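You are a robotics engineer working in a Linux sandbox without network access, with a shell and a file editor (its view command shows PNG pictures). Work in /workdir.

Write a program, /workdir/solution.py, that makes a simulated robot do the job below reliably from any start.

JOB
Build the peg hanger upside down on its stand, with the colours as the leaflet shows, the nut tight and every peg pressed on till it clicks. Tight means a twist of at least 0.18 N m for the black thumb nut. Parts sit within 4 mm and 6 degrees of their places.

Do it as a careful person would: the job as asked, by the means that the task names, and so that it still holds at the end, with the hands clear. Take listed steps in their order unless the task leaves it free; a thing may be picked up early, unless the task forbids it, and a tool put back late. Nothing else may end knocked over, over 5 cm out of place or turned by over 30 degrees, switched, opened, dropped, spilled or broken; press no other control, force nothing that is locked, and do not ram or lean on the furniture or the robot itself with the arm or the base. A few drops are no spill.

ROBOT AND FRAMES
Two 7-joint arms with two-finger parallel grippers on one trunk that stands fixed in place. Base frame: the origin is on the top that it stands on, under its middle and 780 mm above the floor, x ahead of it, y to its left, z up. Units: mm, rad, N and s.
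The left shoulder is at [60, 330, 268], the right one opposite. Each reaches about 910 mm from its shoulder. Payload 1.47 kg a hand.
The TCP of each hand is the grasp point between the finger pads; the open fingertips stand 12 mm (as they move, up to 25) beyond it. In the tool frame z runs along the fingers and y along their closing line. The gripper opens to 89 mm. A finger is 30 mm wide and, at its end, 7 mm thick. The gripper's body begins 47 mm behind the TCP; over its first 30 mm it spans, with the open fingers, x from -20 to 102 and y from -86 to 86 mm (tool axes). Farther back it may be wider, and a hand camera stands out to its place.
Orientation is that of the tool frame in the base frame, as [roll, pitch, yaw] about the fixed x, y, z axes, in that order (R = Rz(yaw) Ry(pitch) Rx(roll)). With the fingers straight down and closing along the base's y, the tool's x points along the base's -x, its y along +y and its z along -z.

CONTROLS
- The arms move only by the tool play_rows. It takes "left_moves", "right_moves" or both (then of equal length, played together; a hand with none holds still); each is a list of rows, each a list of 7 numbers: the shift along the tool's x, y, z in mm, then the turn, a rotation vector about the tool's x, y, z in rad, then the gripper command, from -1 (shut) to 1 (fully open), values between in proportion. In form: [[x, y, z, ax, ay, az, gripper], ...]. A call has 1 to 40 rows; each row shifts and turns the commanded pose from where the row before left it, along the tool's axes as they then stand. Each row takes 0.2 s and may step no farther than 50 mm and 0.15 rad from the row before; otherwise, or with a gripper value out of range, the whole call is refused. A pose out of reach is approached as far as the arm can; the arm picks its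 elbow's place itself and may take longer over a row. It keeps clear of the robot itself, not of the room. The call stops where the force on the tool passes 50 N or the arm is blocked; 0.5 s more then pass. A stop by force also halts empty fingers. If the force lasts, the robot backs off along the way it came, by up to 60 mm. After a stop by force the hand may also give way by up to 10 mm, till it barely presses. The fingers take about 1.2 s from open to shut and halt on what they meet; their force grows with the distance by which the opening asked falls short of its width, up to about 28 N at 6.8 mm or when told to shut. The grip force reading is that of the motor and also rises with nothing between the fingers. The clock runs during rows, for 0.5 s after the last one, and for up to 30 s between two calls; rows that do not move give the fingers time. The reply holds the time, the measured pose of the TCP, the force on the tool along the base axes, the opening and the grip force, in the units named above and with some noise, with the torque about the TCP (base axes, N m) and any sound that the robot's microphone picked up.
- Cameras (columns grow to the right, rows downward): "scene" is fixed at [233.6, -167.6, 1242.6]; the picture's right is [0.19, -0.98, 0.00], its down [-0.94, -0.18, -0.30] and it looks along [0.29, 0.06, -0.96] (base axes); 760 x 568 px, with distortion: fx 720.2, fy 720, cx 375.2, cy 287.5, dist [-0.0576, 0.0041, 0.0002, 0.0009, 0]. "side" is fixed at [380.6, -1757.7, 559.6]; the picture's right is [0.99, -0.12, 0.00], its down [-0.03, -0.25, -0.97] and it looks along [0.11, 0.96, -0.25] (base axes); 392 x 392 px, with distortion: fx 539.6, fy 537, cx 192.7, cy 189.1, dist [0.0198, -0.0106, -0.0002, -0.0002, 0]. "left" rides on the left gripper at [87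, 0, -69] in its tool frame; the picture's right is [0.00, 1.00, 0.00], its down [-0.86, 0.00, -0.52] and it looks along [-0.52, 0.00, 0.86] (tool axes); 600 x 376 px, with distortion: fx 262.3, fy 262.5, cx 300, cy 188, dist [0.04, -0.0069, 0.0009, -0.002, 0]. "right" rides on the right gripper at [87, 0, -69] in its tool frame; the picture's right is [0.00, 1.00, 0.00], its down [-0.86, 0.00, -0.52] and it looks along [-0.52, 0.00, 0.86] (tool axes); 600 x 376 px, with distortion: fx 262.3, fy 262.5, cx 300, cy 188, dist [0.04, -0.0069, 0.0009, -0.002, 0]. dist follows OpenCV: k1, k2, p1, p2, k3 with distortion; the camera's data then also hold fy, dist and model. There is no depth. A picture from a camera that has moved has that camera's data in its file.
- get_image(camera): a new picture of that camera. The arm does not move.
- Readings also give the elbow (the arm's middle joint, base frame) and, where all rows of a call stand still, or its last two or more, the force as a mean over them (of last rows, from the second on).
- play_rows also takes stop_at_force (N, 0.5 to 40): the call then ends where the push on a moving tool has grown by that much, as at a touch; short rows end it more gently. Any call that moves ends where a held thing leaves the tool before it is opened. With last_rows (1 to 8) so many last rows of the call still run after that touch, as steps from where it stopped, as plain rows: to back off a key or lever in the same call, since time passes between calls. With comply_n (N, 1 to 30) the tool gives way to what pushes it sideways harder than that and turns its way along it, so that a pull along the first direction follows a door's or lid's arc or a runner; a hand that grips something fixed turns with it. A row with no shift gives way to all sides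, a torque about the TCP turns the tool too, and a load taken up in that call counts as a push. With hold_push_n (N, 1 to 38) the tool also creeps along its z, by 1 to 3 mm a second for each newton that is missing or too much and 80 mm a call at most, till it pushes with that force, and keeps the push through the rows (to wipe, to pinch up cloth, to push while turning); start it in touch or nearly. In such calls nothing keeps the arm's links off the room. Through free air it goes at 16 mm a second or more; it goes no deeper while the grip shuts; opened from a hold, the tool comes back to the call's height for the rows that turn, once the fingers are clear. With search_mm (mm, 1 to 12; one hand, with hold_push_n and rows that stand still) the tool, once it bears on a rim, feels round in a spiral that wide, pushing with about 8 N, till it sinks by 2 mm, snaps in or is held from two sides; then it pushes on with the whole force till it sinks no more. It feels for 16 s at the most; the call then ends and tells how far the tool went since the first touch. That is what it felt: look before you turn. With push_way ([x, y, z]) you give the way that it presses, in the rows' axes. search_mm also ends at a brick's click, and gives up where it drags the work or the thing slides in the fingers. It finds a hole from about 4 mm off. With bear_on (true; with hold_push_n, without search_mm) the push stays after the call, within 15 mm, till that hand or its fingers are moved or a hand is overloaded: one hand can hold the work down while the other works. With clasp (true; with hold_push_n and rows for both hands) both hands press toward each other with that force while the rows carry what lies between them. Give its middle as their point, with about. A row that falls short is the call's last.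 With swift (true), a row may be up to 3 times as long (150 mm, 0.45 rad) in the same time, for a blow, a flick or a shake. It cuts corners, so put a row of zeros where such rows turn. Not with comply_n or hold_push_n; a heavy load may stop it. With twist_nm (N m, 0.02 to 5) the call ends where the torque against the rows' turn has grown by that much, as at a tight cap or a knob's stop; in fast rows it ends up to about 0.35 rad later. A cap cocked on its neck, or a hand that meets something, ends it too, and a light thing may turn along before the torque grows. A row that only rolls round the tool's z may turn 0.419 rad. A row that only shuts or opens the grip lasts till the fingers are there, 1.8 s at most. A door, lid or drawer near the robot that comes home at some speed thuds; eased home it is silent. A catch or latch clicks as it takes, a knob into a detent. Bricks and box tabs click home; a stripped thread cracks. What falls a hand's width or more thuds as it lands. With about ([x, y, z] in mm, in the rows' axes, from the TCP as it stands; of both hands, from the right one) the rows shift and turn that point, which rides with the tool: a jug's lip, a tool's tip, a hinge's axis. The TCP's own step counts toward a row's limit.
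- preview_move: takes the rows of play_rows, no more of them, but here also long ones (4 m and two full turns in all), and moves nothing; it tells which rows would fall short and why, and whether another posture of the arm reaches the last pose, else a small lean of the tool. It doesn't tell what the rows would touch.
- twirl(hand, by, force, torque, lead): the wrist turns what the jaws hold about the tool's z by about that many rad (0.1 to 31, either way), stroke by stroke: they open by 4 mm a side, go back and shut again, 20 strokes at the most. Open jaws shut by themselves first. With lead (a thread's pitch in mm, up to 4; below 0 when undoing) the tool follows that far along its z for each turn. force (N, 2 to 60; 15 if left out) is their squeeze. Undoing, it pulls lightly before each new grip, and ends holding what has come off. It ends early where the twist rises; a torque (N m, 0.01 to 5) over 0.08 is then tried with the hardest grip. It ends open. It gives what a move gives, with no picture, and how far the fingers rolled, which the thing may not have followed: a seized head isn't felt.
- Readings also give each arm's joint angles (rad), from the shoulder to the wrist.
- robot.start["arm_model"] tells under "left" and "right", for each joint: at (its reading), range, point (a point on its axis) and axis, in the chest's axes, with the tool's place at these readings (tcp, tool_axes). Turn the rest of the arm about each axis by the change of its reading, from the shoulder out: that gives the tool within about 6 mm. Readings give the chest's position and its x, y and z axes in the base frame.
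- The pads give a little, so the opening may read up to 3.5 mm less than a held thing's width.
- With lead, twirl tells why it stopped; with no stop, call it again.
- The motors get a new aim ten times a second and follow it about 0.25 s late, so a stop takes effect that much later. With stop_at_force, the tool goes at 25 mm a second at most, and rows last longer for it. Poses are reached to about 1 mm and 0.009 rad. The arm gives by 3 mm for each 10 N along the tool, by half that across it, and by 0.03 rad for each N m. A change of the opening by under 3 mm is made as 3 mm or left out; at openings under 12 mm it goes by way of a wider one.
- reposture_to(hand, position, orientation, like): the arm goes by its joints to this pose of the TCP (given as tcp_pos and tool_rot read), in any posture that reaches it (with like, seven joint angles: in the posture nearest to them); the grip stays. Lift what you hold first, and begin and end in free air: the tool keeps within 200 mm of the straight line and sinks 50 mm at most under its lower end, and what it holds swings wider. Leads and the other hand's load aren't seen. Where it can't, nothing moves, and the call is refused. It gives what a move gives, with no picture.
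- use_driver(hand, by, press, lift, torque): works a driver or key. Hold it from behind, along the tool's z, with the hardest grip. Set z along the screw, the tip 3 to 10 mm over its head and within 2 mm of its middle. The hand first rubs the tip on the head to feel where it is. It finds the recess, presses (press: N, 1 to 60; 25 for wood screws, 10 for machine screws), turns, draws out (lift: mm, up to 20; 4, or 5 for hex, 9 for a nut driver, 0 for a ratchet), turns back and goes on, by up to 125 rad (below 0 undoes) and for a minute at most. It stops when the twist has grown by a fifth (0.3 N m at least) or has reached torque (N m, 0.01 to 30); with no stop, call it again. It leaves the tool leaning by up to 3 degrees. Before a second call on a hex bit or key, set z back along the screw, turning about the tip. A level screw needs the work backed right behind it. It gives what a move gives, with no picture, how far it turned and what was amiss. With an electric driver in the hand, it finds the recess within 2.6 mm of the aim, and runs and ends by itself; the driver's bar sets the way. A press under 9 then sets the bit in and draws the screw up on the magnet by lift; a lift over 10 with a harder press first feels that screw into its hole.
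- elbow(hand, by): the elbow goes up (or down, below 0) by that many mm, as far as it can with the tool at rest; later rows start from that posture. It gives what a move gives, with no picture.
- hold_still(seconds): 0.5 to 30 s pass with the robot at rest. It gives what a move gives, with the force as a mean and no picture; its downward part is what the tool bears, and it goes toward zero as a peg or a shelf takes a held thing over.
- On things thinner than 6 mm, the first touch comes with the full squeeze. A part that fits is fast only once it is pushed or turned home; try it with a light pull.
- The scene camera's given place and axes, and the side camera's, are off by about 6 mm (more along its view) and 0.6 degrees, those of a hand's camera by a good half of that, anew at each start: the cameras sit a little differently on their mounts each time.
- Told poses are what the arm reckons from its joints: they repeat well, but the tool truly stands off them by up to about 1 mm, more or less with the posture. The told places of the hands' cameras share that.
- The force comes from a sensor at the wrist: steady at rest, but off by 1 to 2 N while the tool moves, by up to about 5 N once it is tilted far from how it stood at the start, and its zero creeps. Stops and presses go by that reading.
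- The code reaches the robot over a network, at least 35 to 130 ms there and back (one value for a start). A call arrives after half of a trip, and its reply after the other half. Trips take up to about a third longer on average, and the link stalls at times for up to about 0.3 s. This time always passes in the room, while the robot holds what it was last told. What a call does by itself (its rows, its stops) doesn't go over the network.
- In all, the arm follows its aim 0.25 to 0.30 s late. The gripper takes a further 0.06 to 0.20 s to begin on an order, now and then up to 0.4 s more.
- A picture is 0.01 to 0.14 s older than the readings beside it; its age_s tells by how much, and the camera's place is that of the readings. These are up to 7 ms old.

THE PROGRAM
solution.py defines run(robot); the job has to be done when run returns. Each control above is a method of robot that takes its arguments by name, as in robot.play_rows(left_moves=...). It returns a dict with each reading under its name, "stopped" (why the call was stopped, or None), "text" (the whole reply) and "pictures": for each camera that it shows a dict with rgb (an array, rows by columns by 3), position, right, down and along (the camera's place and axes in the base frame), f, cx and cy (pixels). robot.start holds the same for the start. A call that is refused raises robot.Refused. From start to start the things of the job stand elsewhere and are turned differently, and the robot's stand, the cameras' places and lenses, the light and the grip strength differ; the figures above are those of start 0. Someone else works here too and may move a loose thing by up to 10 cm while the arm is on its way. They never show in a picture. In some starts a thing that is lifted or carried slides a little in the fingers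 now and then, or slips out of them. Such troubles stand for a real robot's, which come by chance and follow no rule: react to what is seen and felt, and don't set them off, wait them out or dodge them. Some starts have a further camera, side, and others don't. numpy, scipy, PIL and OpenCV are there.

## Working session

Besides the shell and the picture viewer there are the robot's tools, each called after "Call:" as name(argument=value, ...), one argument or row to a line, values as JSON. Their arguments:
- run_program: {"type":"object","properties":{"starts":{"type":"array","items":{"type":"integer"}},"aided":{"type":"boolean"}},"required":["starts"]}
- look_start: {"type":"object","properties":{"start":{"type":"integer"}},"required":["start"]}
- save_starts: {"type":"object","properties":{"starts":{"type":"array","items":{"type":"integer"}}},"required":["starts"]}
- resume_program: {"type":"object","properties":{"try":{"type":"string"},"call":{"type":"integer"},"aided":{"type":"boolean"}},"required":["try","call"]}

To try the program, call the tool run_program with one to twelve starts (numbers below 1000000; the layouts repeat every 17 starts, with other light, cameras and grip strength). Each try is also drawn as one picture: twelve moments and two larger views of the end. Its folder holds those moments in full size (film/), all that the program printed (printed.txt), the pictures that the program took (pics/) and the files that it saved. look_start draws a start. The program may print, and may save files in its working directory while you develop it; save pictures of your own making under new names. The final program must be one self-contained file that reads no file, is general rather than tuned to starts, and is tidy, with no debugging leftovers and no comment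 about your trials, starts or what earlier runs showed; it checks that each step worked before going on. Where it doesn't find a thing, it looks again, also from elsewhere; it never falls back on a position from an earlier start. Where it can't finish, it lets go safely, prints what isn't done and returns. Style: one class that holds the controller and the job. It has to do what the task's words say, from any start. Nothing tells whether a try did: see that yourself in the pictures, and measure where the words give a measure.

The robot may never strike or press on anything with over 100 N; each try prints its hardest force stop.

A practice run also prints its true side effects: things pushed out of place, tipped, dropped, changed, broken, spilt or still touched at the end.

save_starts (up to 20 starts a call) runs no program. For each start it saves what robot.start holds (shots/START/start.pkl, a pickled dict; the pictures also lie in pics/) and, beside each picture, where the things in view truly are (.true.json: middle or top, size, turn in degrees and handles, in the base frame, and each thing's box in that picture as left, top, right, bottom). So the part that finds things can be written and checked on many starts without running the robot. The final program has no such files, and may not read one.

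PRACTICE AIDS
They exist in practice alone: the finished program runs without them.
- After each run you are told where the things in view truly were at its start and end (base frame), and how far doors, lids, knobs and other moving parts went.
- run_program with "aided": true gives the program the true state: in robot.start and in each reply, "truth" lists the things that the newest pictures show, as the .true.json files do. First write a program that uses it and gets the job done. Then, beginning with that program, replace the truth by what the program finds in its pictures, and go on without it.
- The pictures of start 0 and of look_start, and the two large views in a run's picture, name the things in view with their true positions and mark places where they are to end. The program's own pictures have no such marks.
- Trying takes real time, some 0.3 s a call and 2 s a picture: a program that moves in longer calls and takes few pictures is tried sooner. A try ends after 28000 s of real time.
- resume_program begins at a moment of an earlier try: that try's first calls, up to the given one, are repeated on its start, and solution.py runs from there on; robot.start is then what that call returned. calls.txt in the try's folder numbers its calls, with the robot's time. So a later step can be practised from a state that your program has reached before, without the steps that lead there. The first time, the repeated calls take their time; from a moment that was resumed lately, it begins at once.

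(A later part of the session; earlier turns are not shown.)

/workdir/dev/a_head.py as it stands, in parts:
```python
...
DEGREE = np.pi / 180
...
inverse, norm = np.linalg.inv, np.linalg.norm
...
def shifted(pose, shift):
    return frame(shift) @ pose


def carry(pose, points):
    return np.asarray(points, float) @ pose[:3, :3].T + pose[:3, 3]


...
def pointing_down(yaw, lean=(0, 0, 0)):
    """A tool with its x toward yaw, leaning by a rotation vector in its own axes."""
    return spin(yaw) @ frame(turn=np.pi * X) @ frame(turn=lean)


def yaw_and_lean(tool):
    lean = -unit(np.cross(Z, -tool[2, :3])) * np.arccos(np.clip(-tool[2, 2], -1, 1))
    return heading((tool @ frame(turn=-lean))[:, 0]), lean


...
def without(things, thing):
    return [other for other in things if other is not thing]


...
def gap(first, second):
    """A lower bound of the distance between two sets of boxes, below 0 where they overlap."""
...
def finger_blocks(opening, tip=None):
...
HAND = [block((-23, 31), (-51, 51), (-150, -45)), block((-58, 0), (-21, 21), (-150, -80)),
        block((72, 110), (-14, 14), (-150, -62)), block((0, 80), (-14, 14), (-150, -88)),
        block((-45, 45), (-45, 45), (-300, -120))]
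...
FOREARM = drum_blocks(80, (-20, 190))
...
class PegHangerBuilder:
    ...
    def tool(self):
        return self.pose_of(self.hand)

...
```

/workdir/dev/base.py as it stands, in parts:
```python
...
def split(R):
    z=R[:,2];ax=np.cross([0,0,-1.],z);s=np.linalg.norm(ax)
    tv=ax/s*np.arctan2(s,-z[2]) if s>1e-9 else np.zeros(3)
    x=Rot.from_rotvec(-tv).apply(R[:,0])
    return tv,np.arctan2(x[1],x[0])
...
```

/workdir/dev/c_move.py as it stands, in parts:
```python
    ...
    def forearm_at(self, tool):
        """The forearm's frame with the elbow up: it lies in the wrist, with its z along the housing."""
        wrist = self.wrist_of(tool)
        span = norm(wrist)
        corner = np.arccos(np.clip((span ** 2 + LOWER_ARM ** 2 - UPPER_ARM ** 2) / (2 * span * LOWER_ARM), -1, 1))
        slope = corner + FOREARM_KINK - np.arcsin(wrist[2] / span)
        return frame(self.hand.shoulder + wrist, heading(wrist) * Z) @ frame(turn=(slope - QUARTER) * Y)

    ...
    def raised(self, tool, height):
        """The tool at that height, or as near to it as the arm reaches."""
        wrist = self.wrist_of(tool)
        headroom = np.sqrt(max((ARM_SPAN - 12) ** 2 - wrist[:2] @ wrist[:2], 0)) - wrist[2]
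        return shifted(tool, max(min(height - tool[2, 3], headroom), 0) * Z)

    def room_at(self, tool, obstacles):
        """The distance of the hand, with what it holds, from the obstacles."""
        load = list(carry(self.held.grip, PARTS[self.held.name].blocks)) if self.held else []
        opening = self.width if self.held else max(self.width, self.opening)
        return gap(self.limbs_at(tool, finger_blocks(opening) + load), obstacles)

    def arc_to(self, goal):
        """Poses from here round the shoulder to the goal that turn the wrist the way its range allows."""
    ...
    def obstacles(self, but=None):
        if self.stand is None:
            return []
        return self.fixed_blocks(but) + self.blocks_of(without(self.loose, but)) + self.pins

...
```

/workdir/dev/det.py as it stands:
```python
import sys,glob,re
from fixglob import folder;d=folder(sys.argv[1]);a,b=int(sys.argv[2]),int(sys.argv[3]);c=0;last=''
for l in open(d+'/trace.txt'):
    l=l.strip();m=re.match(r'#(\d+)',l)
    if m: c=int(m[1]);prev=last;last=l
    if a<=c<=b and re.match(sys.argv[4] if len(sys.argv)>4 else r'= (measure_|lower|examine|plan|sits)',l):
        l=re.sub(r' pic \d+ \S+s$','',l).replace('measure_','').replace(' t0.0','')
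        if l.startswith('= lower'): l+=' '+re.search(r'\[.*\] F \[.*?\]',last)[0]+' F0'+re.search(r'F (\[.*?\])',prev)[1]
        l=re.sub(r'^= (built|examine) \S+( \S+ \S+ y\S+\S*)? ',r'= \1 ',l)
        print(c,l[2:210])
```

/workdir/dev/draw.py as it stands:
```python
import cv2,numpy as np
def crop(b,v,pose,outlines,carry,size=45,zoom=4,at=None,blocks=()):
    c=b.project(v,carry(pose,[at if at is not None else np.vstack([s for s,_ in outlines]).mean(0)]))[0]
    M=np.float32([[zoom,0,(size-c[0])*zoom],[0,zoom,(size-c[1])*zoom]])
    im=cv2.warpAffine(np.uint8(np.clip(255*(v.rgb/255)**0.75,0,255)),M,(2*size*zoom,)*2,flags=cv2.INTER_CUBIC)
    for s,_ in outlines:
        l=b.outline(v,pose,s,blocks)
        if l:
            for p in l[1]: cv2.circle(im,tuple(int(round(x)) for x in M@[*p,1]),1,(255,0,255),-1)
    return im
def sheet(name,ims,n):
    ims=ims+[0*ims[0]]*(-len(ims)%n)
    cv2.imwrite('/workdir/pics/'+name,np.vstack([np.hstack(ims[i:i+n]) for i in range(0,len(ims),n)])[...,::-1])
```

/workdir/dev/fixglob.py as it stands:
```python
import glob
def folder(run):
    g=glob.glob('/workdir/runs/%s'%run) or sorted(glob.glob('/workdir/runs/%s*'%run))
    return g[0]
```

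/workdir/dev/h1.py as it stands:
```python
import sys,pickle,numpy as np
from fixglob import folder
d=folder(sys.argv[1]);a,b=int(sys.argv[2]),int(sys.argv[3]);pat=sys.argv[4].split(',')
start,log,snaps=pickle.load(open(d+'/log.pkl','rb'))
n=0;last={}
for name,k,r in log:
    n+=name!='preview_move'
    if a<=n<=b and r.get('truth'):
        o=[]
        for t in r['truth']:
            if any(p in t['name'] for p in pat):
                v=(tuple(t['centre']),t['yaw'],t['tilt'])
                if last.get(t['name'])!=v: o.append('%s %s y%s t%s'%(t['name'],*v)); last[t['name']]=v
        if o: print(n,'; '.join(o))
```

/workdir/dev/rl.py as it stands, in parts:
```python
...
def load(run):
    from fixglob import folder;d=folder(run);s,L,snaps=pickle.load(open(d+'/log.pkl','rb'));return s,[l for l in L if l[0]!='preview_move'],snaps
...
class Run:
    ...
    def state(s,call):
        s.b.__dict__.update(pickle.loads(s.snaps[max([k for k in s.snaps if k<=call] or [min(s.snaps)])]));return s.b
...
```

```bash
cd /workdir/dev; cat > h4.py <<'E'
from rl import *
R=Run('026_start16');b=R.state(422)
b.hand=b.left;b.reading=R.L[430][2];b.aim=b.tool;print(b.tool[:3,3],b.width)
peg=[p for p in b.loose if p.name=='yellow'][0];b.loose=without(b.loose,peg)
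peg.grip=inverse(shifted(b.tool,(-9.6,-15.3,-61)))@peg.pose;peg.width=12;b.held=peg
goal=shifted(pointing_down(-29.9*DEGREE,-20*DEGREE*Y),(336.4,-161.6,105.3))
arc=b.arc_to(goal);ob=b.obstacles()
for h in (150,185,220,255,290,340):
    ps=[b.raised(p,h) for p in arc]
    print(h,[int(p[2,3]) for p in ps],[int(b.room_at(p,ob)) for p in ps])
print([tuple(p[:2,3].round()) for p in arc]);print([np.round(yaw_and_lean(p)[0]/DEGREE) for p in arc])
p=b.raised(arc[0],220);print(gap(carry(p,HAND),ob),gap(carry(b.forearm_at(p),FOREARM),ob),len(ob))
for p in [b.raised(q,340) for q in arc]:
    print(int(p[2,3]),[int(gap(x,ob)) for x in (carry(p,HAND),carry(b.forearm_at(p),FOREARM),carry(p,finger_blocks(12)))],[int(gap(carry(p,HAND),[o])) for o in ob if gap(carry(p,HAND),[o])<0])
E
python h4.py; sed -n '/def fixed_blocks/,/def guess_stands/p' b_see.py
```

```text
[670.68 -10.08 101.2 ] 12.0
150 [101, 101, 101, 102, 104, 130, 150, 150, 150, 150, 150, 150, 150, 150] [12, -12, -18, -8, -1, 18, -3, -13, -1, 16, 19, 38, 50, 50]
185 [101, 101, 101, 102, 104, 130, 152, 171, 185, 185, 185, 185, 185, 185] [12, -12, -18, -8, -1, 18, -3, -10, 4, 17, 34, 50, 50, 50]
220 [101, 101, 101, 102, 104, 130, 152, 171, 188, 205, 220, 220, 220, 220] [12, -12, -18, -8, -1, 18, -3, -10, 4, 17, 34, 50, 50, 50]
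255 [101, 101, 101, 102, 104, 130, 152, 171, 188, 205, 221, 236, 251, 255] [12, -12, -18, -8, -1, 18, -3, -10, 4, 17, 34, 50, 50, 50]
290 [101, 101, 101, 102, 104, 130, 152, 171, 188, 205, 221, 236, 251, 266] [12, -12, -18, -8, -1, 18, -3, -10, 4, 17, 34, 50, 50, 50]
340 [101, 101, 101, 102, 104, 130, 152, 171, 188, 205, 221, 236, 251, 266] [12, -12, -18, -8, -1, 18, -3, -10, 4, 17, 34, 50, 50, 50]
[(np.float64(671.0), np.float64(-10.0)), (np.float64(647.0), np.float64(-30.0)), (np.float64(622.0), np.float64(-49.0)), (np.float64(598.0), np.float64(-66.0)), (np.float64(572.0), np.float64(-82.0)), (np.float64(547.0), np.float64(-97.0)), (np.float64(521.0), np.float64(-110.0)), (np.float64(494.0), np.float64(-121.0)), (np.float64(468.0), np.float64(-131.0)), (np.float64(441.0), np.float64(-140.0)), (np.float64(415.0), np.float64(-148.0)), (np.float64(389.0), np.float64(-154.0)), (np.float64(362.0), np.float64(-158.0)), (np.float64(336.0), np.float64(-162.0))]
[np.float64(60.0), np.float64(53.0), np.float64(46.0), np.float64(39.0), np.float64(32.0), np.float64(25.0), np.float64(18.0), np.float64(12.0), np.float64(5.0), np.float64(-2.0), np.float64(-9.0), np.float64(-16.0), np.float64(-23.0), np.float64(-30.0)]
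50.0 50.0 49
101 [50, 50, 12] []
101 [42, 50, -12] []
101 [33, 50, -18] []
102 [24, 50, -1] []
104 [27, 50, 10] []
130 [25, 50, 22] []
152 [25, 50, -3] []
171 [36, 50, -10] []
188 [48, 50, 11] []
205 [50, 50, 40] []
221 [50, 50, 50] []
236 [50, 50, 50] []
251 [50, 50, 50] []
266 [50, 50, 50] []
    def fixed_blocks(self, but=None):
        """The stand, the leaflet and what is built so far."""
        blocks = list(carry(self.stand, STAND)) + list(carry(self.hub, HUB))
        if self.leaflet is not None:
            blocks += list(carry(self.leaflet, [SHEET, LEAFLET_PROP]))
        return blocks + self.blocks_of(without(self.built, but))

    @staticmethod
    def blocks_of(parts):
        return [corners for part in parts for corners in carry(part.pose, PARTS[part.name].blocks)]

    def load_blocks(self):
        return list(carry(self.tool @ self.held.grip, PARTS[self.held.name].blocks)) if self.held else []

    def guess_stands(self, views):
```

```bash
cd /workdir/dev; python sm.py 026_start15 | cut -c1-1800; python sm.py 026_start13 | cut -c1-1200; ls ../runs | tr '\n' ' '
```

```text
== 026_start15 The arm part slipped out of the fingers. / The yellow part slipped out of the fingers. / The yellow part slipped out of the fingers. / The yellow part slipped out of the fingers. / The yellow part slipped out of the fingers. / Stopped: the yellow part could not be picked up. / Not done: 1 x yellow not mounted, 4 x blue not mounted, arms not lined up. / calls 572 pics 121 time 1307.0 cpu 114
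~ ~ ~ at stand [-0.4   0.92  0.34] PUT_ASIDE@65 L-0 | arm@76: DROP:cross TRAVELFAIL HUNT@90 L-0 | arm@119: L-0 | arm@145: L4 f5 | arm@173: g(c34,p-10) PICKFAIL EASE nohub L-0 | disc@202: L-0 | nut@226: L5 f6 | straight@251: [-0.3 1.2 0.1 0.6] 2.7[0.4 0.2] [-0.4 0.1 0.1 0.7] 1.6[0.3 0.2] T true-3 -2 -2 -2 h[0.0] | tighten@264: twistTrue | red@294: ~ L1 snap26 | yellow@326: DROP:cross TRAVELFAIL HUNT@340 L1 snap28 | yellow@375: thud-0 DROP:cross TRAVELFAIL HUNT@389 DROP:lift PICKFAIL HUNT@407 L2 snap18 | yellow@439: NG g(c223,pt90) DROP:lift PICKFAIL HUNT@452 NG g(c224,pt90) PUT_ASIDE@464 L2 ~ g(c82,p-44) L8 f7 snap20 | yellow@507: NG NG ~ NG NG SLIDE_OUT@508 ~ PICKFAIL HUNT@509 PICKFAIL HUNT@517 PICKFAIL NG g(c125,pt100) PICKFAIL BAD[#539  would meet the robot's body; short by 3.0 mm and 0.122 rad)] EASE PICKFAIL NG g(c139,pt50) PICKFAIL HUNT@548 NG g(c255,pt90) PICKFAIL HUNT@564 NG NG ~ NG NG SLIDE_OUT@570 ~ PICKFAIL ~
== 026_start13 The arm part slipped out of the fingers. / Stopped: the arm part could not be picked up. / Not done: 1 x arm not mounted, 1 x disc not mounted, 1 x nut not mounted, 1 x red not mounted, 4 x yellow not mounted, 4 x blue not mounted, nut not tight, arms not lined up. / calls 323 pics 87 time 876.4 cpu 250
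~ ~ ~ at stand [ 0.41 -0.74  0.63] | arm@57: DROP:cross TRAVELFAIL HUNT@72 L-0 | arm@99: EASE L-0 | arm@126: g(c34,p-10) L-0 | arm@151: ~ NG g(c133,pt90) PUT_ASIDE@162 L-5 HUNT@173 ~ nohub L-0 NOTSIT:arm NOTSIT:arm PICKFAIL NG NG ~ NG NG SLIDE_OUT@211 ~ PICKFAIL HUNT@212 NG NG ~ NG NG SLIDE_OUT@229 ~ PICKFAIL HUNT@230 NG NG ~ NG NG SLIDE_OUT@249 ~ PICKFAIL HUNT@250 NG NG ~ NG NG SLIDE_OUT@267 ~ PICKFAIL HUNT@268 NG NG ~ NG NG SLIDE_OUT@285 ~ PICKFAIL HUNT@286 NG NG ~ NG NG SLIDE_OUT@303 ~ PICKFAIL HUNT@304 NG NG ~ NG NG SLIDE_OUT@321 ~ PICKFAIL ~
002_start9 003_start0 004_start0 005_start0 006_start0 007_start0 008_start9 009_start9 010_start0 010_start1 010_start2 010_start3 010_start4 010_start5 010_start6 010_start7 010_start8 011_start10 011_start11 011_start12 011_start13 011_start14 011_start15 011_start16 011_start9 012_start13 013_start8 014_start8 015_start8 016_start8 017_start0 017_start8 018_start8 019_start3 019_start7 019_start8 020_start7 021_start1 021_start14 021_start3 021_start4 021_start6 021_start9 022_start8 023_start0 023_start10 023_start2 023_start3 023_start4 023_start5 023_start6 023_start9 024_start11 024_start12 024_start13 024_start15 024_start16 024_start3 025_start12 025_start13 025_start15 025_start16 025_start5 025_start9 026_start12 026_start13 026_start15 026_start16 026_start5 026_start9 
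```

```bash
cd /workdir/dev; python det.py 026_start13 150 212 '(= (measure_|lower|examine|plan|sits|find|release)|> (pick|put|hunt|ins|slide)|DROP)' | cut -c1-200 ; python h1.py 026_start13 150 215 'hanger arm' | awk '!s[$0]++' | cut -c1-150 | tail -32
```

```text
150 hub [. .] -> True fit(P(490.4 -37.6 89.3 y89.5) 0.87 n86) fit(P(490.5 -37.7 89.3 y88.9) 0.73 n107)
150 sits armP(493.1 41.9 89.1 y87.9)s1.03 -> True fit(P(493.2 42.0 88.6 y88.0 t0.4) 0.88 n246)TRUE [493.0, 42.0, 99.0] y88.0 t0 d[-0.1  0.1 -0.1]
150 sits armP(411.3 -35.3 89.0 y177.9)s1.01 -> True fit(P(411.2 -35.5 88.3 y178.1 t0.2) 0.89 n233)TRUE [411.0, -35.0, 99.0] y178.0 t0 d[-0.3  0.3 -0. ]
150 sits armP(487.9 -117.2 89.1 y-92.4)s1.06 -> True fit(P(487.8 -117.2 88.6 y-92.4 t0.1) 0.96 n268)TRUE [488.0, -117.0, 99.0] y-92.0 t0 d[ 0.1  0.2 -0.1]
150 pick armP(537.7 78.8 15.8 y-150.2 t90.0)s0.91 [seatP(570.5 -39.2 89.3 y-1.1)] call 151
152 plan armP(537.7 78.8 15.8 y-150.2 t90.0)s0.91 -> None 
152 plan armP(537.7 78.8 15.8 y-150.2 t90.0)s0.91 -> grasp(c133 o26 P(-26.0 -27.6 6.0 y180.0 t90.0)) 
154 examine -> armP(538.1 79.4 15.5 y-150.2 t90.0)s0.95 TRUE [543.0, 71.0, 16.0] y-150.0 t90 d[-0.   0.3  0.5]
162 insert [seatP(570.5 -39.2 89.3 y-1.1)] call 162
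162 put_aside call 162
164 grip . -> None 0.81 n59 0.81 n58 slid [ 0.   0.  -0.1] now P(267.4 -217.0 81.1 y134.9 t40.0)TRUE [263.0, -222.0, 89.0] y135.0 t40 d[ 0.2 -0.5  0.3]
170 lower P(267.6 -216.1 17.8 y134.7 t40.0) -> -4.80  [298.9, -223.5, 35.8] F [0.5, 0.1, 0.4] F0[0.3, 0.1, -1.8]
173 hunt arm T(320.0 -201.1 102.7 y-44.8 p-0 r-50) call 173
176 find arm -> None armP(271.4 -215.3 8.7 y135.1)s1.01 TRUE [270.0, -215.0, 19.0] y135.0 t0 d[-1.4  0.3  0.3]
176 pick armP(271.4 -215.3 8.7 y135.1)s1.01 [seatP(570.5 -39.2 89.3 y-1.1)] call 177
176 plan armP(271.4 -215.3 8.7 y135.1)s1.01 -> grasp(c25 o28 T(-10.2 0.0 30.8 y0.0 p20 r0)) 
180 examine -> armP(270.5 -215.5 8.6 y135.1)s1.06 TRUE [270.0, -215.0, 19.0] y135.0 t0 d[-0.5  0.5  0.4]
188 insert [seatP(570.5 -39.2 89.3 y-1.1)] call 188
189 grip . -> None 0.85 n105 0.84 n104 slid [-0.1 -0.   0.3] now P(548.4 -37.1 164.8 y-0.7 t0.2)TRUE [549.0, -37.0, 176.0] y-1.0 t1 d[0.6 0.2 1.2]
189 hub [.] -> False fit(P(490.5 -37.7 89.3 y88.9) 0.00 n0) fit(P(490.5 -37.7 89.3 y88.9) 0.00 n0)
195 lower P(570.5 -39.2 89.3 y-1.1) -> -0.49  [561.2, -39.5, 119.3] F [0.2, 0.1, 0.6] F0[0.2, -0.6, -0.3]
199 release -> armP(570.5 -40.8 88.6 y-2.2 t0.2)s1.01 
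199 inspect call 199
202 hub [. .] -> True fit(P(490.7 -37.6 89.3 y88.9) 0.93 n75) fit(P(490.8 -37.7 89.3 y88.6) 0.80 n86)
202 sits armP(493.1 41.9 89.1 y87.9)s1.03 -> False fit(P(490.2 45.6 89.6 y87.6 t0.7) 0.20 n54)TRUE [420.0, 7.0, 27.0] y25.0 t90 d[-73.1 -34.9 -72.1]
202 sits armP(410.7 -39.4 89.0 y-177.9)s1.01 -> True fit(P(410.6 -39.5 88.6 y-177.8 t0.1) 0.91 n235)TRUE [411.0, -39.0, 99.0] y-178.0 t0 d[ 0.3  0.4 -0. ]
202 sits armP(488.1 -117.1 89.0 y-92.5)s1.06 -> True fit(P(488.0 -117.1 88.3 y-92.6 t0.3) 0.96 n263)TRUE [488.0, -117.0, 99.0] y-92.0 t0 d[-0.1  0.1  0. ]
202 sits armP(571.0 -41.2 89.2 y-2.5)s1.01 -> True fit(P(571.0 -41.2 89.1 y-2.4 t0.1) 0.97 n250)TRUE [571.0, -41.0, 99.0] y-3.0 t0 d[-0.   0.2 -0.2]
206 hub [4] -> True fit(P(490.8 -37.6 89.3 y88.6) 0.90 n147) fit(P(490.8 -37.6 89.3 y88.7) 0.75 n174)
206 sits armP(493.1 41.9 89.1 y87.9)s1.03 -> False fit(P(491.6 45.0 89.6 y86.2 t0.1) 0.14 n86)TRUE [420.0, 7.0, 27.0] y25.0 t90 d[-73.1 -34.9 -72.1]
206 sits armP(410.6 -39.4 88.9 y-177.9)s1.01 -> True fit(P(410.6 -39.5 88.5 y-177.8 t0.1) 0.91 n439)TRUE [411.0, -39.0, 99.0] y-178.0 t0 d[0.4 0.4 0.1]
206 sits armP(488.0 -117.2 88.9 y-92.5)s1.06 -> True fit(P(488.0 -117.2 88.5 y-92.5 t0.1) 0.97 n494)TRUE [488.0, -117.0, 99.0] y-92.0 t0 d[0.  0.2 0.1]
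206 sits armP(571.1 -41.1 89.0 y-2.5)s1.01 -> True fit(P(571.1 -41.0 88.7 y-2.5 t0.2) 0.97 n505)TRUE [571.0, -41.0, 99.0] y-3.0 t0 d[-0.1  0.1  0. ]
206 pick armP(493.1 41.9 89.1 y87.9)s1.03 [seatP(492.6 42.3 89.3 y88.7)] call 207
206 plan armP(493.1 41.9 89.1 y87.9)s1.03 -> grasp(c11 o28 T(-6.7 0.0 29.4 y180.0 p10 r-0)) 
209 examine -> None 
209 find arm -> None armP(388.5 -3.9 15.3 y-156.5 t75.0)s0.90 TRUE [420.0, 7.0, 27.0] y25.0 t90 d[35.3  2.   9.1]
209 pick armP(388.5 -3.9 15.3 y-156.5 t75.0)s0.90 [seatP(492.6 42.3 89.3 y88.7)] call 210
209 plan armP(388.5 -3.9 15.3 y-156.5 t75.0)s0.90 -> None 
209 plan armP(388.5 -3.9 15.3 y-156.5 t75.0)s0.90 -> None 
211 plan armP(388.5 -3.9 15.3 y-156.5 t75.0)s0.90 -> None 
211 plan armP(388.5 -3.9 15.3 y-156.5 t75.0)s0.90 -> None 
211 slide_out armP(388.5 -3.9 15.3 y-156.5 t75.0)s0.90 call 211
211 plan_slide armP(388.5 -3.9 15.3 y-156.5 t75.0)s0.90 -> None 
212 plan_slide armP(388.5 -3.9 15.3 y-156.5 t75.0)s0.90 -> None 
212 hunt arm T(499.2 -529.5 409.5 y-24.5 p0 r0) call 212
184 grey hanger arm (420.0, 7.0, 27.0) y25.0 t90; grey hanger arm (410.0, -39.0, 99.0) y-178.0 t0; grey hanger arm (488.0, -117.0, 99.0) y-92.0 t0; gr
185 grey hanger arm (420.0, 7.0, 27.0) y25.0 t90; grey hanger arm (410.0, -39.0, 99.0) y-178.0 t0; grey hanger arm (488.0, -117.0, 99.0) y-92.0 t0; gr
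186 grey hanger arm (420.0, 7.0, 27.0) y25.0 t90; grey hanger arm (410.0, -39.0, 99.0) y-178.0 t0; grey hanger arm (488.0, -117.0, 99.0) y-92.0 t0; gr
187 grey hanger arm (420.0, 7.0, 27.0) y25.0 t90; grey hanger arm (410.0, -39.0, 99.0) y-178.0 t0; grey hanger arm (488.0, -117.0, 99.0) y-92.0 t0; gr
188 grey hanger arm (420.0, 7.0, 27.0) y25.0 t90; grey hanger arm (410.0, -39.0, 99.0) y-178.0 t0; grey hanger arm (488.0, -117.0, 99.0) y-92.0 t0; gr
189 grey hanger arm (420.0, 7.0, 27.0) y25.0 t90; grey hanger arm (410.0, -39.0, 99.0) y-178.0 t0; grey hanger arm (488.0, -117.0, 99.0) y-92.0 t0; gr
190 grey hanger arm (420.0, 7.0, 27.0) y25.0 t90; grey hanger arm (410.0, -39.0, 99.0) y-178.0 t0; grey hanger arm (488.0, -117.0, 99.0) y-92.0 t0; gr
191 grey hanger arm (420.0, 7.0, 27.0) y25.0 t90; grey hanger arm (410.0, -39.0, 99.0) y-178.0 t0; grey hanger arm (488.0, -117.0, 99.0) y-92.0 t0; gr
192 grey hanger arm (420.0, 7.0, 27.0) y25.0 t90; grey hanger arm (410.0, -39.0, 99.0) y-178.0 t0; grey hanger arm (488.0, -117.0, 99.0) y-92.0 t0; gr
193 grey hanger arm (420.0, 7.0, 27.0) y25.0 t90; grey hanger arm (410.0, -39.0, 99.0) y-178.0 t0; grey hanger arm (488.0, -117.0, 99.0) y-92.0 t0; gr
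194 grey hanger arm (420.0, 7.0, 27.0) y25.0 t90; grey hanger arm (410.0, -39.0, 99.0) y-178.0 t0; grey hanger arm (488.0, -117.0, 99.0) y-92.0 t0; gr
195 grey hanger arm (420.0, 7.0, 27.0) y25.0 t90; grey hanger arm (411.0, -39.0, 99.0) y-178.0 t0; grey hanger arm (488.0, -117.0, 99.0) y-93.0 t0; gr
196 grey hanger arm (420.0, 7.0, 27.0) y25.0 t90; grey hanger arm (410.0, -39.0, 99.0) y-178.0 t0; grey hanger arm (488.0, -117.0, 99.0) y-93.0 t0; gr
197 grey hanger arm (420.0, 7.0, 27.0) y25.0 t90; grey hanger arm (411.0, -39.0, 99.0) y-178.0 t0; grey hanger arm (488.0, -117.0, 99.0) y-92.0 t0; gr
198 grey hanger arm (420.0, 7.0, 27.0) y25.0 t90; grey hanger arm (411.0, -39.0, 99.0) y-178.0 t0; grey hanger arm (488.0, -117.0, 99.0) y-92.0 t0; gr
199 grey hanger arm (420.0, 7.0, 27.0) y25.0 t90; grey hanger arm (411.0, -39.0, 99.0) y-178.0 t0; grey hanger arm (488.0, -117.0, 99.0) y-92.0 t0; gr
200 grey hanger arm (420.0, 7.0, 27.0) y25.0 t90; grey hanger arm (411.0, -39.0, 99.0) y-178.0 t0; grey hanger arm (488.0, -117.0, 99.0) y-92.0 t0; gr
201 grey hanger arm (420.0, 7.0, 27.0) y25.0 t90; grey hanger arm (411.0, -39.0, 99.0) y-178.0 t0; grey hanger arm (488.0, -117.0, 99.0) y-92.0 t0; gr
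202 grey hanger arm (420.0, 7.0, 27.0) y25.0 t90; grey hanger arm (411.0, -39.0, 99.0) y-178.0 t0; grey hanger arm (488.0, -117.0, 99.0) y-92.0 t0; gr
203 grey hanger arm (420.0, 7.0, 27.0) y25.0 t90; grey hanger arm (411.0, -39.0, 99.0) y-178.0 t0; grey hanger arm (488.0, -117.0, 99.0) y-92.0 t0; gr
204 grey hanger arm (420.0, 7.0, 27.0) y25.0 t90; grey hanger arm (411.0, -39.0, 99.0) y-178.0 t0; grey hanger arm (488.0, -117.0, 99.0) y-92.0 t0; gr
205 grey hanger arm (420.0, 7.0, 27.0) y25.0 t90; grey hanger arm (411.0, -39.0, 99.0) y-178.0 t0; grey hanger arm (488.0, -117.0, 99.0) y-92.0 t0; gr
206 grey hanger arm (420.0, 7.0, 27.0) y25.0 t90; grey hanger arm (411.0, -39.0, 99.0) y-178.0 t0; grey hanger arm (488.0, -117.0, 99.0) y-92.0 t0; gr
207 grey hanger arm (420.0, 7.0, 27.0) y25.0 t90; grey hanger arm (411.0, -39.0, 99.0) y-178.0 t0; grey hanger arm (488.0, -117.0, 99.0) y-92.0 t0; gr
208 grey hanger arm (420.0, 7.0, 27.0) y25.0 t90; grey hanger arm (411.0, -39.0, 99.0) y-178.0 t0; grey hanger arm (488.0, -117.0, 99.0) y-92.0 t0; gr
209 grey hanger arm (420.0, 7.0, 27.0) y25.0 t90; grey hanger arm (411.0, -39.0, 99.0) y-178.0 t0; grey hanger arm (488.0, -117.0, 99.0) y-92.0 t0; gr
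210 grey hanger arm (420.0, 7.0, 27.0) y25.0 t90; grey hanger arm (411.0, -39.0, 99.0) y-178.0 t0; grey hanger arm (488.0, -117.0, 99.0) y-92.0 t0; gr
211 grey hanger arm (420.0, 7.0, 27.0) y25.0 t90; grey hanger arm (411.0, -39.0, 99.0) y-178.0 t0; grey hanger arm (488.0, -117.0, 99.0) y-92.0 t0; gr
212 grey hanger arm (420.0, 7.0, 27.0) y25.0 t90; grey hanger arm (411.0, -39.0, 99.0) y-178.0 t0; grey hanger arm (488.0, -117.0, 99.0) y-92.0 t0; gr
213 grey hanger arm (420.0, 7.0, 27.0) y25.0 t90; grey hanger arm (411.0, -39.0, 99.0) y-178.0 t0; grey hanger arm (488.0, -117.0, 99.0) y-92.0 t0; gr
214 grey hanger arm (420.0, 7.0, 27.0) y25.0 t90; grey hanger arm (411.0, -39.0, 99.0) y-178.0 t0; grey hanger arm (488.0, -117.0, 99.0) y-92.0 t0; gr
215 grey hanger arm (420.0, 7.0, 27.0) y25.0 t90; grey hanger arm (411.0, -39.0, 99.0) y-178.0 t0; grey hanger arm (488.0, -117.0, 99.0) y-92.0 t0; gr
```

```bash
cd /workdir/dev; python det.py 026_start13 152 165 '#' | cut -c1-200 ; cat > h5.py <<'E'
import sys,pickle
from fixglob import folder
d=folder(sys.argv[1]);a,b=int(sys.argv[2]),int(sys.argv[3])
start,log,snaps=pickle.load(open(d+'/log.pkl','rb'))
n=0;last=set()
for name,k,r in log:
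    n+=name!='preview_move'
    if r.get('truth') and name!='preview_move':
        now={(t['name'],tuple(int(x) for x in t['centre']),int(t['yaw']),t['tilt']) for t in r['truth'] if any(p in t['name'] for p in sys.argv[4].split(','))}
        new=[x[1:] for x in now if not any(y[0]==x[0] and sum(abs(i-j) for i,j in zip(x[1],y[1]))<3 for y in last)]
        if a<=n<=b and new: print(n,new)
        last=now
E
python h5.py 026_start13 150 185 'hanger arm'
```

```text
152 52 play_ t342 r [500.0, -530.1, 407.7] F [0.7, 0.0, -0.4] w 88.8 j -2.5 -0.2 1.9 1.4 0.1 1.6 -0.1
153 53 play_ t347 l [563.4, 85.6, 150.5] F [0.8, 0.2, -0.2] w 26.4 j 0.2 0.4 0.2 1.8 -0.1 1.0 1.0
154 54 play_ t348 l [563.1, 85.8, 109.5] F [0.7, 0.2, -0.2] w 26.4 j 0.3 0.4 0.2 1.8 -0.1 0.9 1.1
156 56 play_ t350 l [564.2, 87.0, 98.6] F [0.6, 0.0, -0.1] w 26.4 j 0.3 0.5 0.2 1.8 -0.1 0.9 1.1
157 57 play_ t352 l [563.3, 86.4, 61.6] F [0.9, 0.3, 0.0] w 26.4 j 0.3 0.5 0.2 1.9 -0.1 0.8 1.1
158 58 play_ t354 l [564.2, 85.2, 43.3] F [0.6, 0.0, 0.0] w 26.4 j 0.3 0.6 0.2 1.9 -0.2 0.7 1.1
159 59 play_ t356 l [564.2, 85.2, 43.5] F [0.5, 0.1, 0.0] w 12.0 j 0.3 0.6 0.2 1.9 -0.2 0.7 1.1
161 61 play_ t358 l [564.2, 85.7, 55.8] F [0.7, 0.2, -0.2] w 12.0 j 0.3 0.5 0.2 1.9 -0.1 0.8 1.1
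162 62 play_ t359 l [563.8, 85.6, 108.6] F [0.6, 0.4, -0.5] w 12.0 j 0.3 0.4 0.2 1.8 -0.1 0.9 1.1
163 63 play_ t364 l [298.1, -224.0, 219.4] F [0.4, 0.1, -2.0] w 12.0 j 0.2 0.5 0.8 1.8 0.6 0.9 -0.2
164 64 play_ t366 l [298.0, -223.9, 104.0] F [0.4, 0.3, -1.9] w 12.0 j 0.3 0.7 0.8 1.8 0.6 0.7 -0.4
159 [((544, 69, 16), -150, 90)]
161 [((544, 69, 29), -150, 90)]
162 [((544, 69, 81), -150, 90)]
163 [((410, -39, 99), -178, 0), ((263, -222, 205), 135, 40), ((420, 7, 27), 25, 90)]
164 [((263, -222, 89), 135, 40)]
166 [((263, -221, 41), 135, 40)]
167 [((264, -221, 34), 134, 40)]
168 [((263, -221, 31), 135, 40)]
169 [((263, -221, 27), 135, 40)]
170 [((264, -222, 22), 135, 40)]
172 [((270, -215, 19), 135, 0)]
```

```bash
cd /workdir/dev; python det.py 026_start15 506 572 '(= (measure_grip|lower|examine|plan|find|release)|> (pick|put|hunt|ins|slide)|DROP|#.*stopped)' | cut -c1-190; python h5.py 026_start15 300 572 'yellow' | cut -c1-150 | tail -12
```

```text
506 pick yellowP(581.8 -18.5 9.0 y34.6)s0.98 [8] call 507
506 plan yellowP(581.8 -18.5 9.0 y34.6)s0.98 -> None 
506 plan yellowP(581.8 -18.5 9.0 y34.6)s0.98 -> None 
508 plan yellowP(581.8 -18.5 9.0 y34.6)s0.98 -> None 
508 plan yellowP(581.8 -18.5 9.0 y34.6)s0.98 -> None 
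508 slide_out yellowP(581.8 -18.5 9.0 y34.6)s0.98 call 508
508 plan_slide yellowP(581.8 -18.5 9.0 y34.6)s0.98 -> None 
509 plan_slide yellowP(581.8 -18.5 9.0 y34.6)s0.98 -> None 
509 hunt yellow T(501.3 -530.3 407.2 y-24.4 p0 r0) call 509
510 find yellow -> None 
512 find yellow -> None 
514 find yellow -> None yellowP(501.7 -241.8 16.5 y138.2 t90.0)s0.84 TRUE [581.0, -19.0, 39.0] y28.0 t0 d[ 56.  203.9  22.5]
514 pick yellowP(501.7 -241.8 16.5 y138.2 t90.0)s0.84 [8] call 515
514 plan yellowP(501.7 -241.8 16.5 y138.2 t90.0)s0.84 -> grasp(c22 o26 T(-22.7 0.0 50.8 y180.0 p-44 r-0)) 
516 examine -> None 
516 find yellow -> None 
516 hunt yellow T(574.2 -182.6 82.8 y-140.9 p46 r0) call 517
518 find yellow -> None 
520 find yellow -> None 
522 find yellow -> None yellowP(271.6 -470.6 0.1 y48.3)s0.64 TRUE [416.0, -34.0, 131.0] y-2.0 t0 d[144.4 436.6 100.9]
522 pick yellowP(271.6 -470.6 0.1 y48.3)s0.64 [8] call 523
522 plan yellowP(271.6 -470.6 0.1 y48.3)s0.64 -> grasp(c0 o26 T(0.0 -0.0 60.1 y180.0 p0 r0)) 
526 examine -> None 
526 find yellow -> None yellowP(259.2 -482.9 7.5 y76.1 t90.0)s0.76 TRUE [416.0, -34.0, 131.0] y-2.0 t0 d[177.9 470.3 123.5]
526 pick yellowP(259.2 -482.9 7.5 y76.1 t90.0)s0.76 [8] call 527
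526 plan yellowP(259.2 -482.9 7.5 y76.1 t90.0)s0.76 -> None 
526 plan yellowP(259.2 -482.9 7.5 y76.1 t90.0)s0.76 -> grasp(c125 o26 P(-21.8 0.0 43.0 y180.0 t100.0)) 
530 examine -> yellowP(259.7 -482.2 7.5 y9.0 t90.0)s0.72 TRUE [416.0, -34.0, 131.0] y-2.0 t0 d[177.4 469.5 123.5]
537 find arm -> None 
537 find disc -> None 
537 find nut -> None 
537 find red -> None 
537 find yellow -> None yellowP(224.1 -517.6 7.5 y-137.2 t90.0)s0.78 TRUE [416.0, -34.0, 131.0] y-2.0 t0 d[170.9 462.2 123.5]
537 find blue -> None blueP(725.6 165.8 9.1 y45.7)s1.05 TRUE [725.0, 166.0, 39.0] y44.0 t0 d[-0.6  0.2 -0.1] blueP(682.6 123.0 9.1 y47.1)s1.02 TRUE [682.0, 124.0, 39.0] y45.0 t0 d[-0.6  1.  
537 pick yellowP(224.1 -517.6 7.5 y-137.2 t90.0)s0.78 [8] call 538
537 plan yellowP(224.1 -517.6 7.5 y-137.2 t90.0)s0.78 -> grasp(c17 o26 T(-23.7 -0.0 46.3 y180.0 p-56 r-0)) 
544 examine -> yellowP(261.7 -479.7 7.5 y-80.3 t90.0)s0.65 TRUE [416.0, -34.0, 131.0] y-2.0 t0 d[175.4 467.1 123.5]
544 pick yellowP(261.7 -479.7 7.5 y-80.3 t90.0)s0.78 [8] call 545
544 plan yellowP(261.7 -479.7 7.5 y-80.3 t90.0)s0.78 -> None 
544 plan yellowP(261.7 -479.7 7.5 y-80.3 t90.0)s0.78 -> grasp(c139 o26 P(-23.3 -0.0 43.4 y-180.0 t50.0)) 
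547 examine -> None 
547 find yellow -> None 
547 hunt yellow T(260.2 -481.0 80.5 y-134.9 p40 r0) call 548
550 find yellow -> None 
553 find yellow -> None 
556 find yellow -> None 
558 find yellow -> None 
560 find yellow -> None yellowP(701.4 -66.4 15.6 y-44.0 t91.1)s0.97 TRUE [581.0, -19.0, 39.0] y28.0 t0 d[-98.9  68.3  24. ]
560 pick yellowP(701.4 -66.4 15.6 y-44.0 t91.1)s0.97 [8] call 561
560 plan yellowP(701.4 -66.4 15.6 y-44.0 t91.1)s0.97 -> None 
560 plan yellowP(701.4 -66.4 15.6 y-44.0 t91.1)s0.97 -> grasp(c255 o67 P(-23.2 4.1 30.0 y46.4 t90.0)) 
563 examine -> None 
563 find yellow -> None 
563 hunt yellow T(679.7 -89.4 98.7 y-45.6 p-10 r1) call 564
566 find yellow -> None 
568 find yellow -> None yellowP(582.1 -19.6 9.0 y29.9)s1.06 TRUE [581.0, -19.0, 39.0] y28.0 t0 d[-1.1  0.6 -0. ]
568 pick yellowP(582.1 -19.6 9.0 y29.9)s1.06 [8] call 569
568 plan yellowP(582.1 -19.6 9.0 y29.9)s1.06 -> None 
568 plan yellowP(582.1 -19.6 9.0 y29.9)s1.06 -> None 
570 plan yellowP(582.1 -19.6 9.0 y29.9)s1.06 -> None 
570 plan yellowP(582.1 -19.6 9.0 y29.9)s1.06 -> None 
570 slide_out yellowP(582.1 -19.6 9.0 y29.9)s1.06 call 570
570 plan_slide yellowP(582.1 -19.6 9.0 y29.9)s1.06 -> None 
571 plan_slide yellowP(582.1 -19.6 9.0 y29.9)s1.06 -> None 
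470 [((355, -172, 19), -166, 91)]
471 [((356, -172, 16), -166, 91)]
485 [((356, -172, 28), -165, 90)]
486 [((365, -209, 64), -165, 91)]
487 [((565, -82, 203), -3, 1)]
488 [((566, -82, 193), -3, 1)]
490 [((566, -42, 154), -3, 1)]
491 [((566, -41, 147), -3, 1)]
492 [((567, -41, 144), -3, 1)]
493 [((566, -41, 141), -3, 1)]
494 [((567, -41, 139), -3, 1)]
495 [((567, -41, 132), -2, 1)]
```

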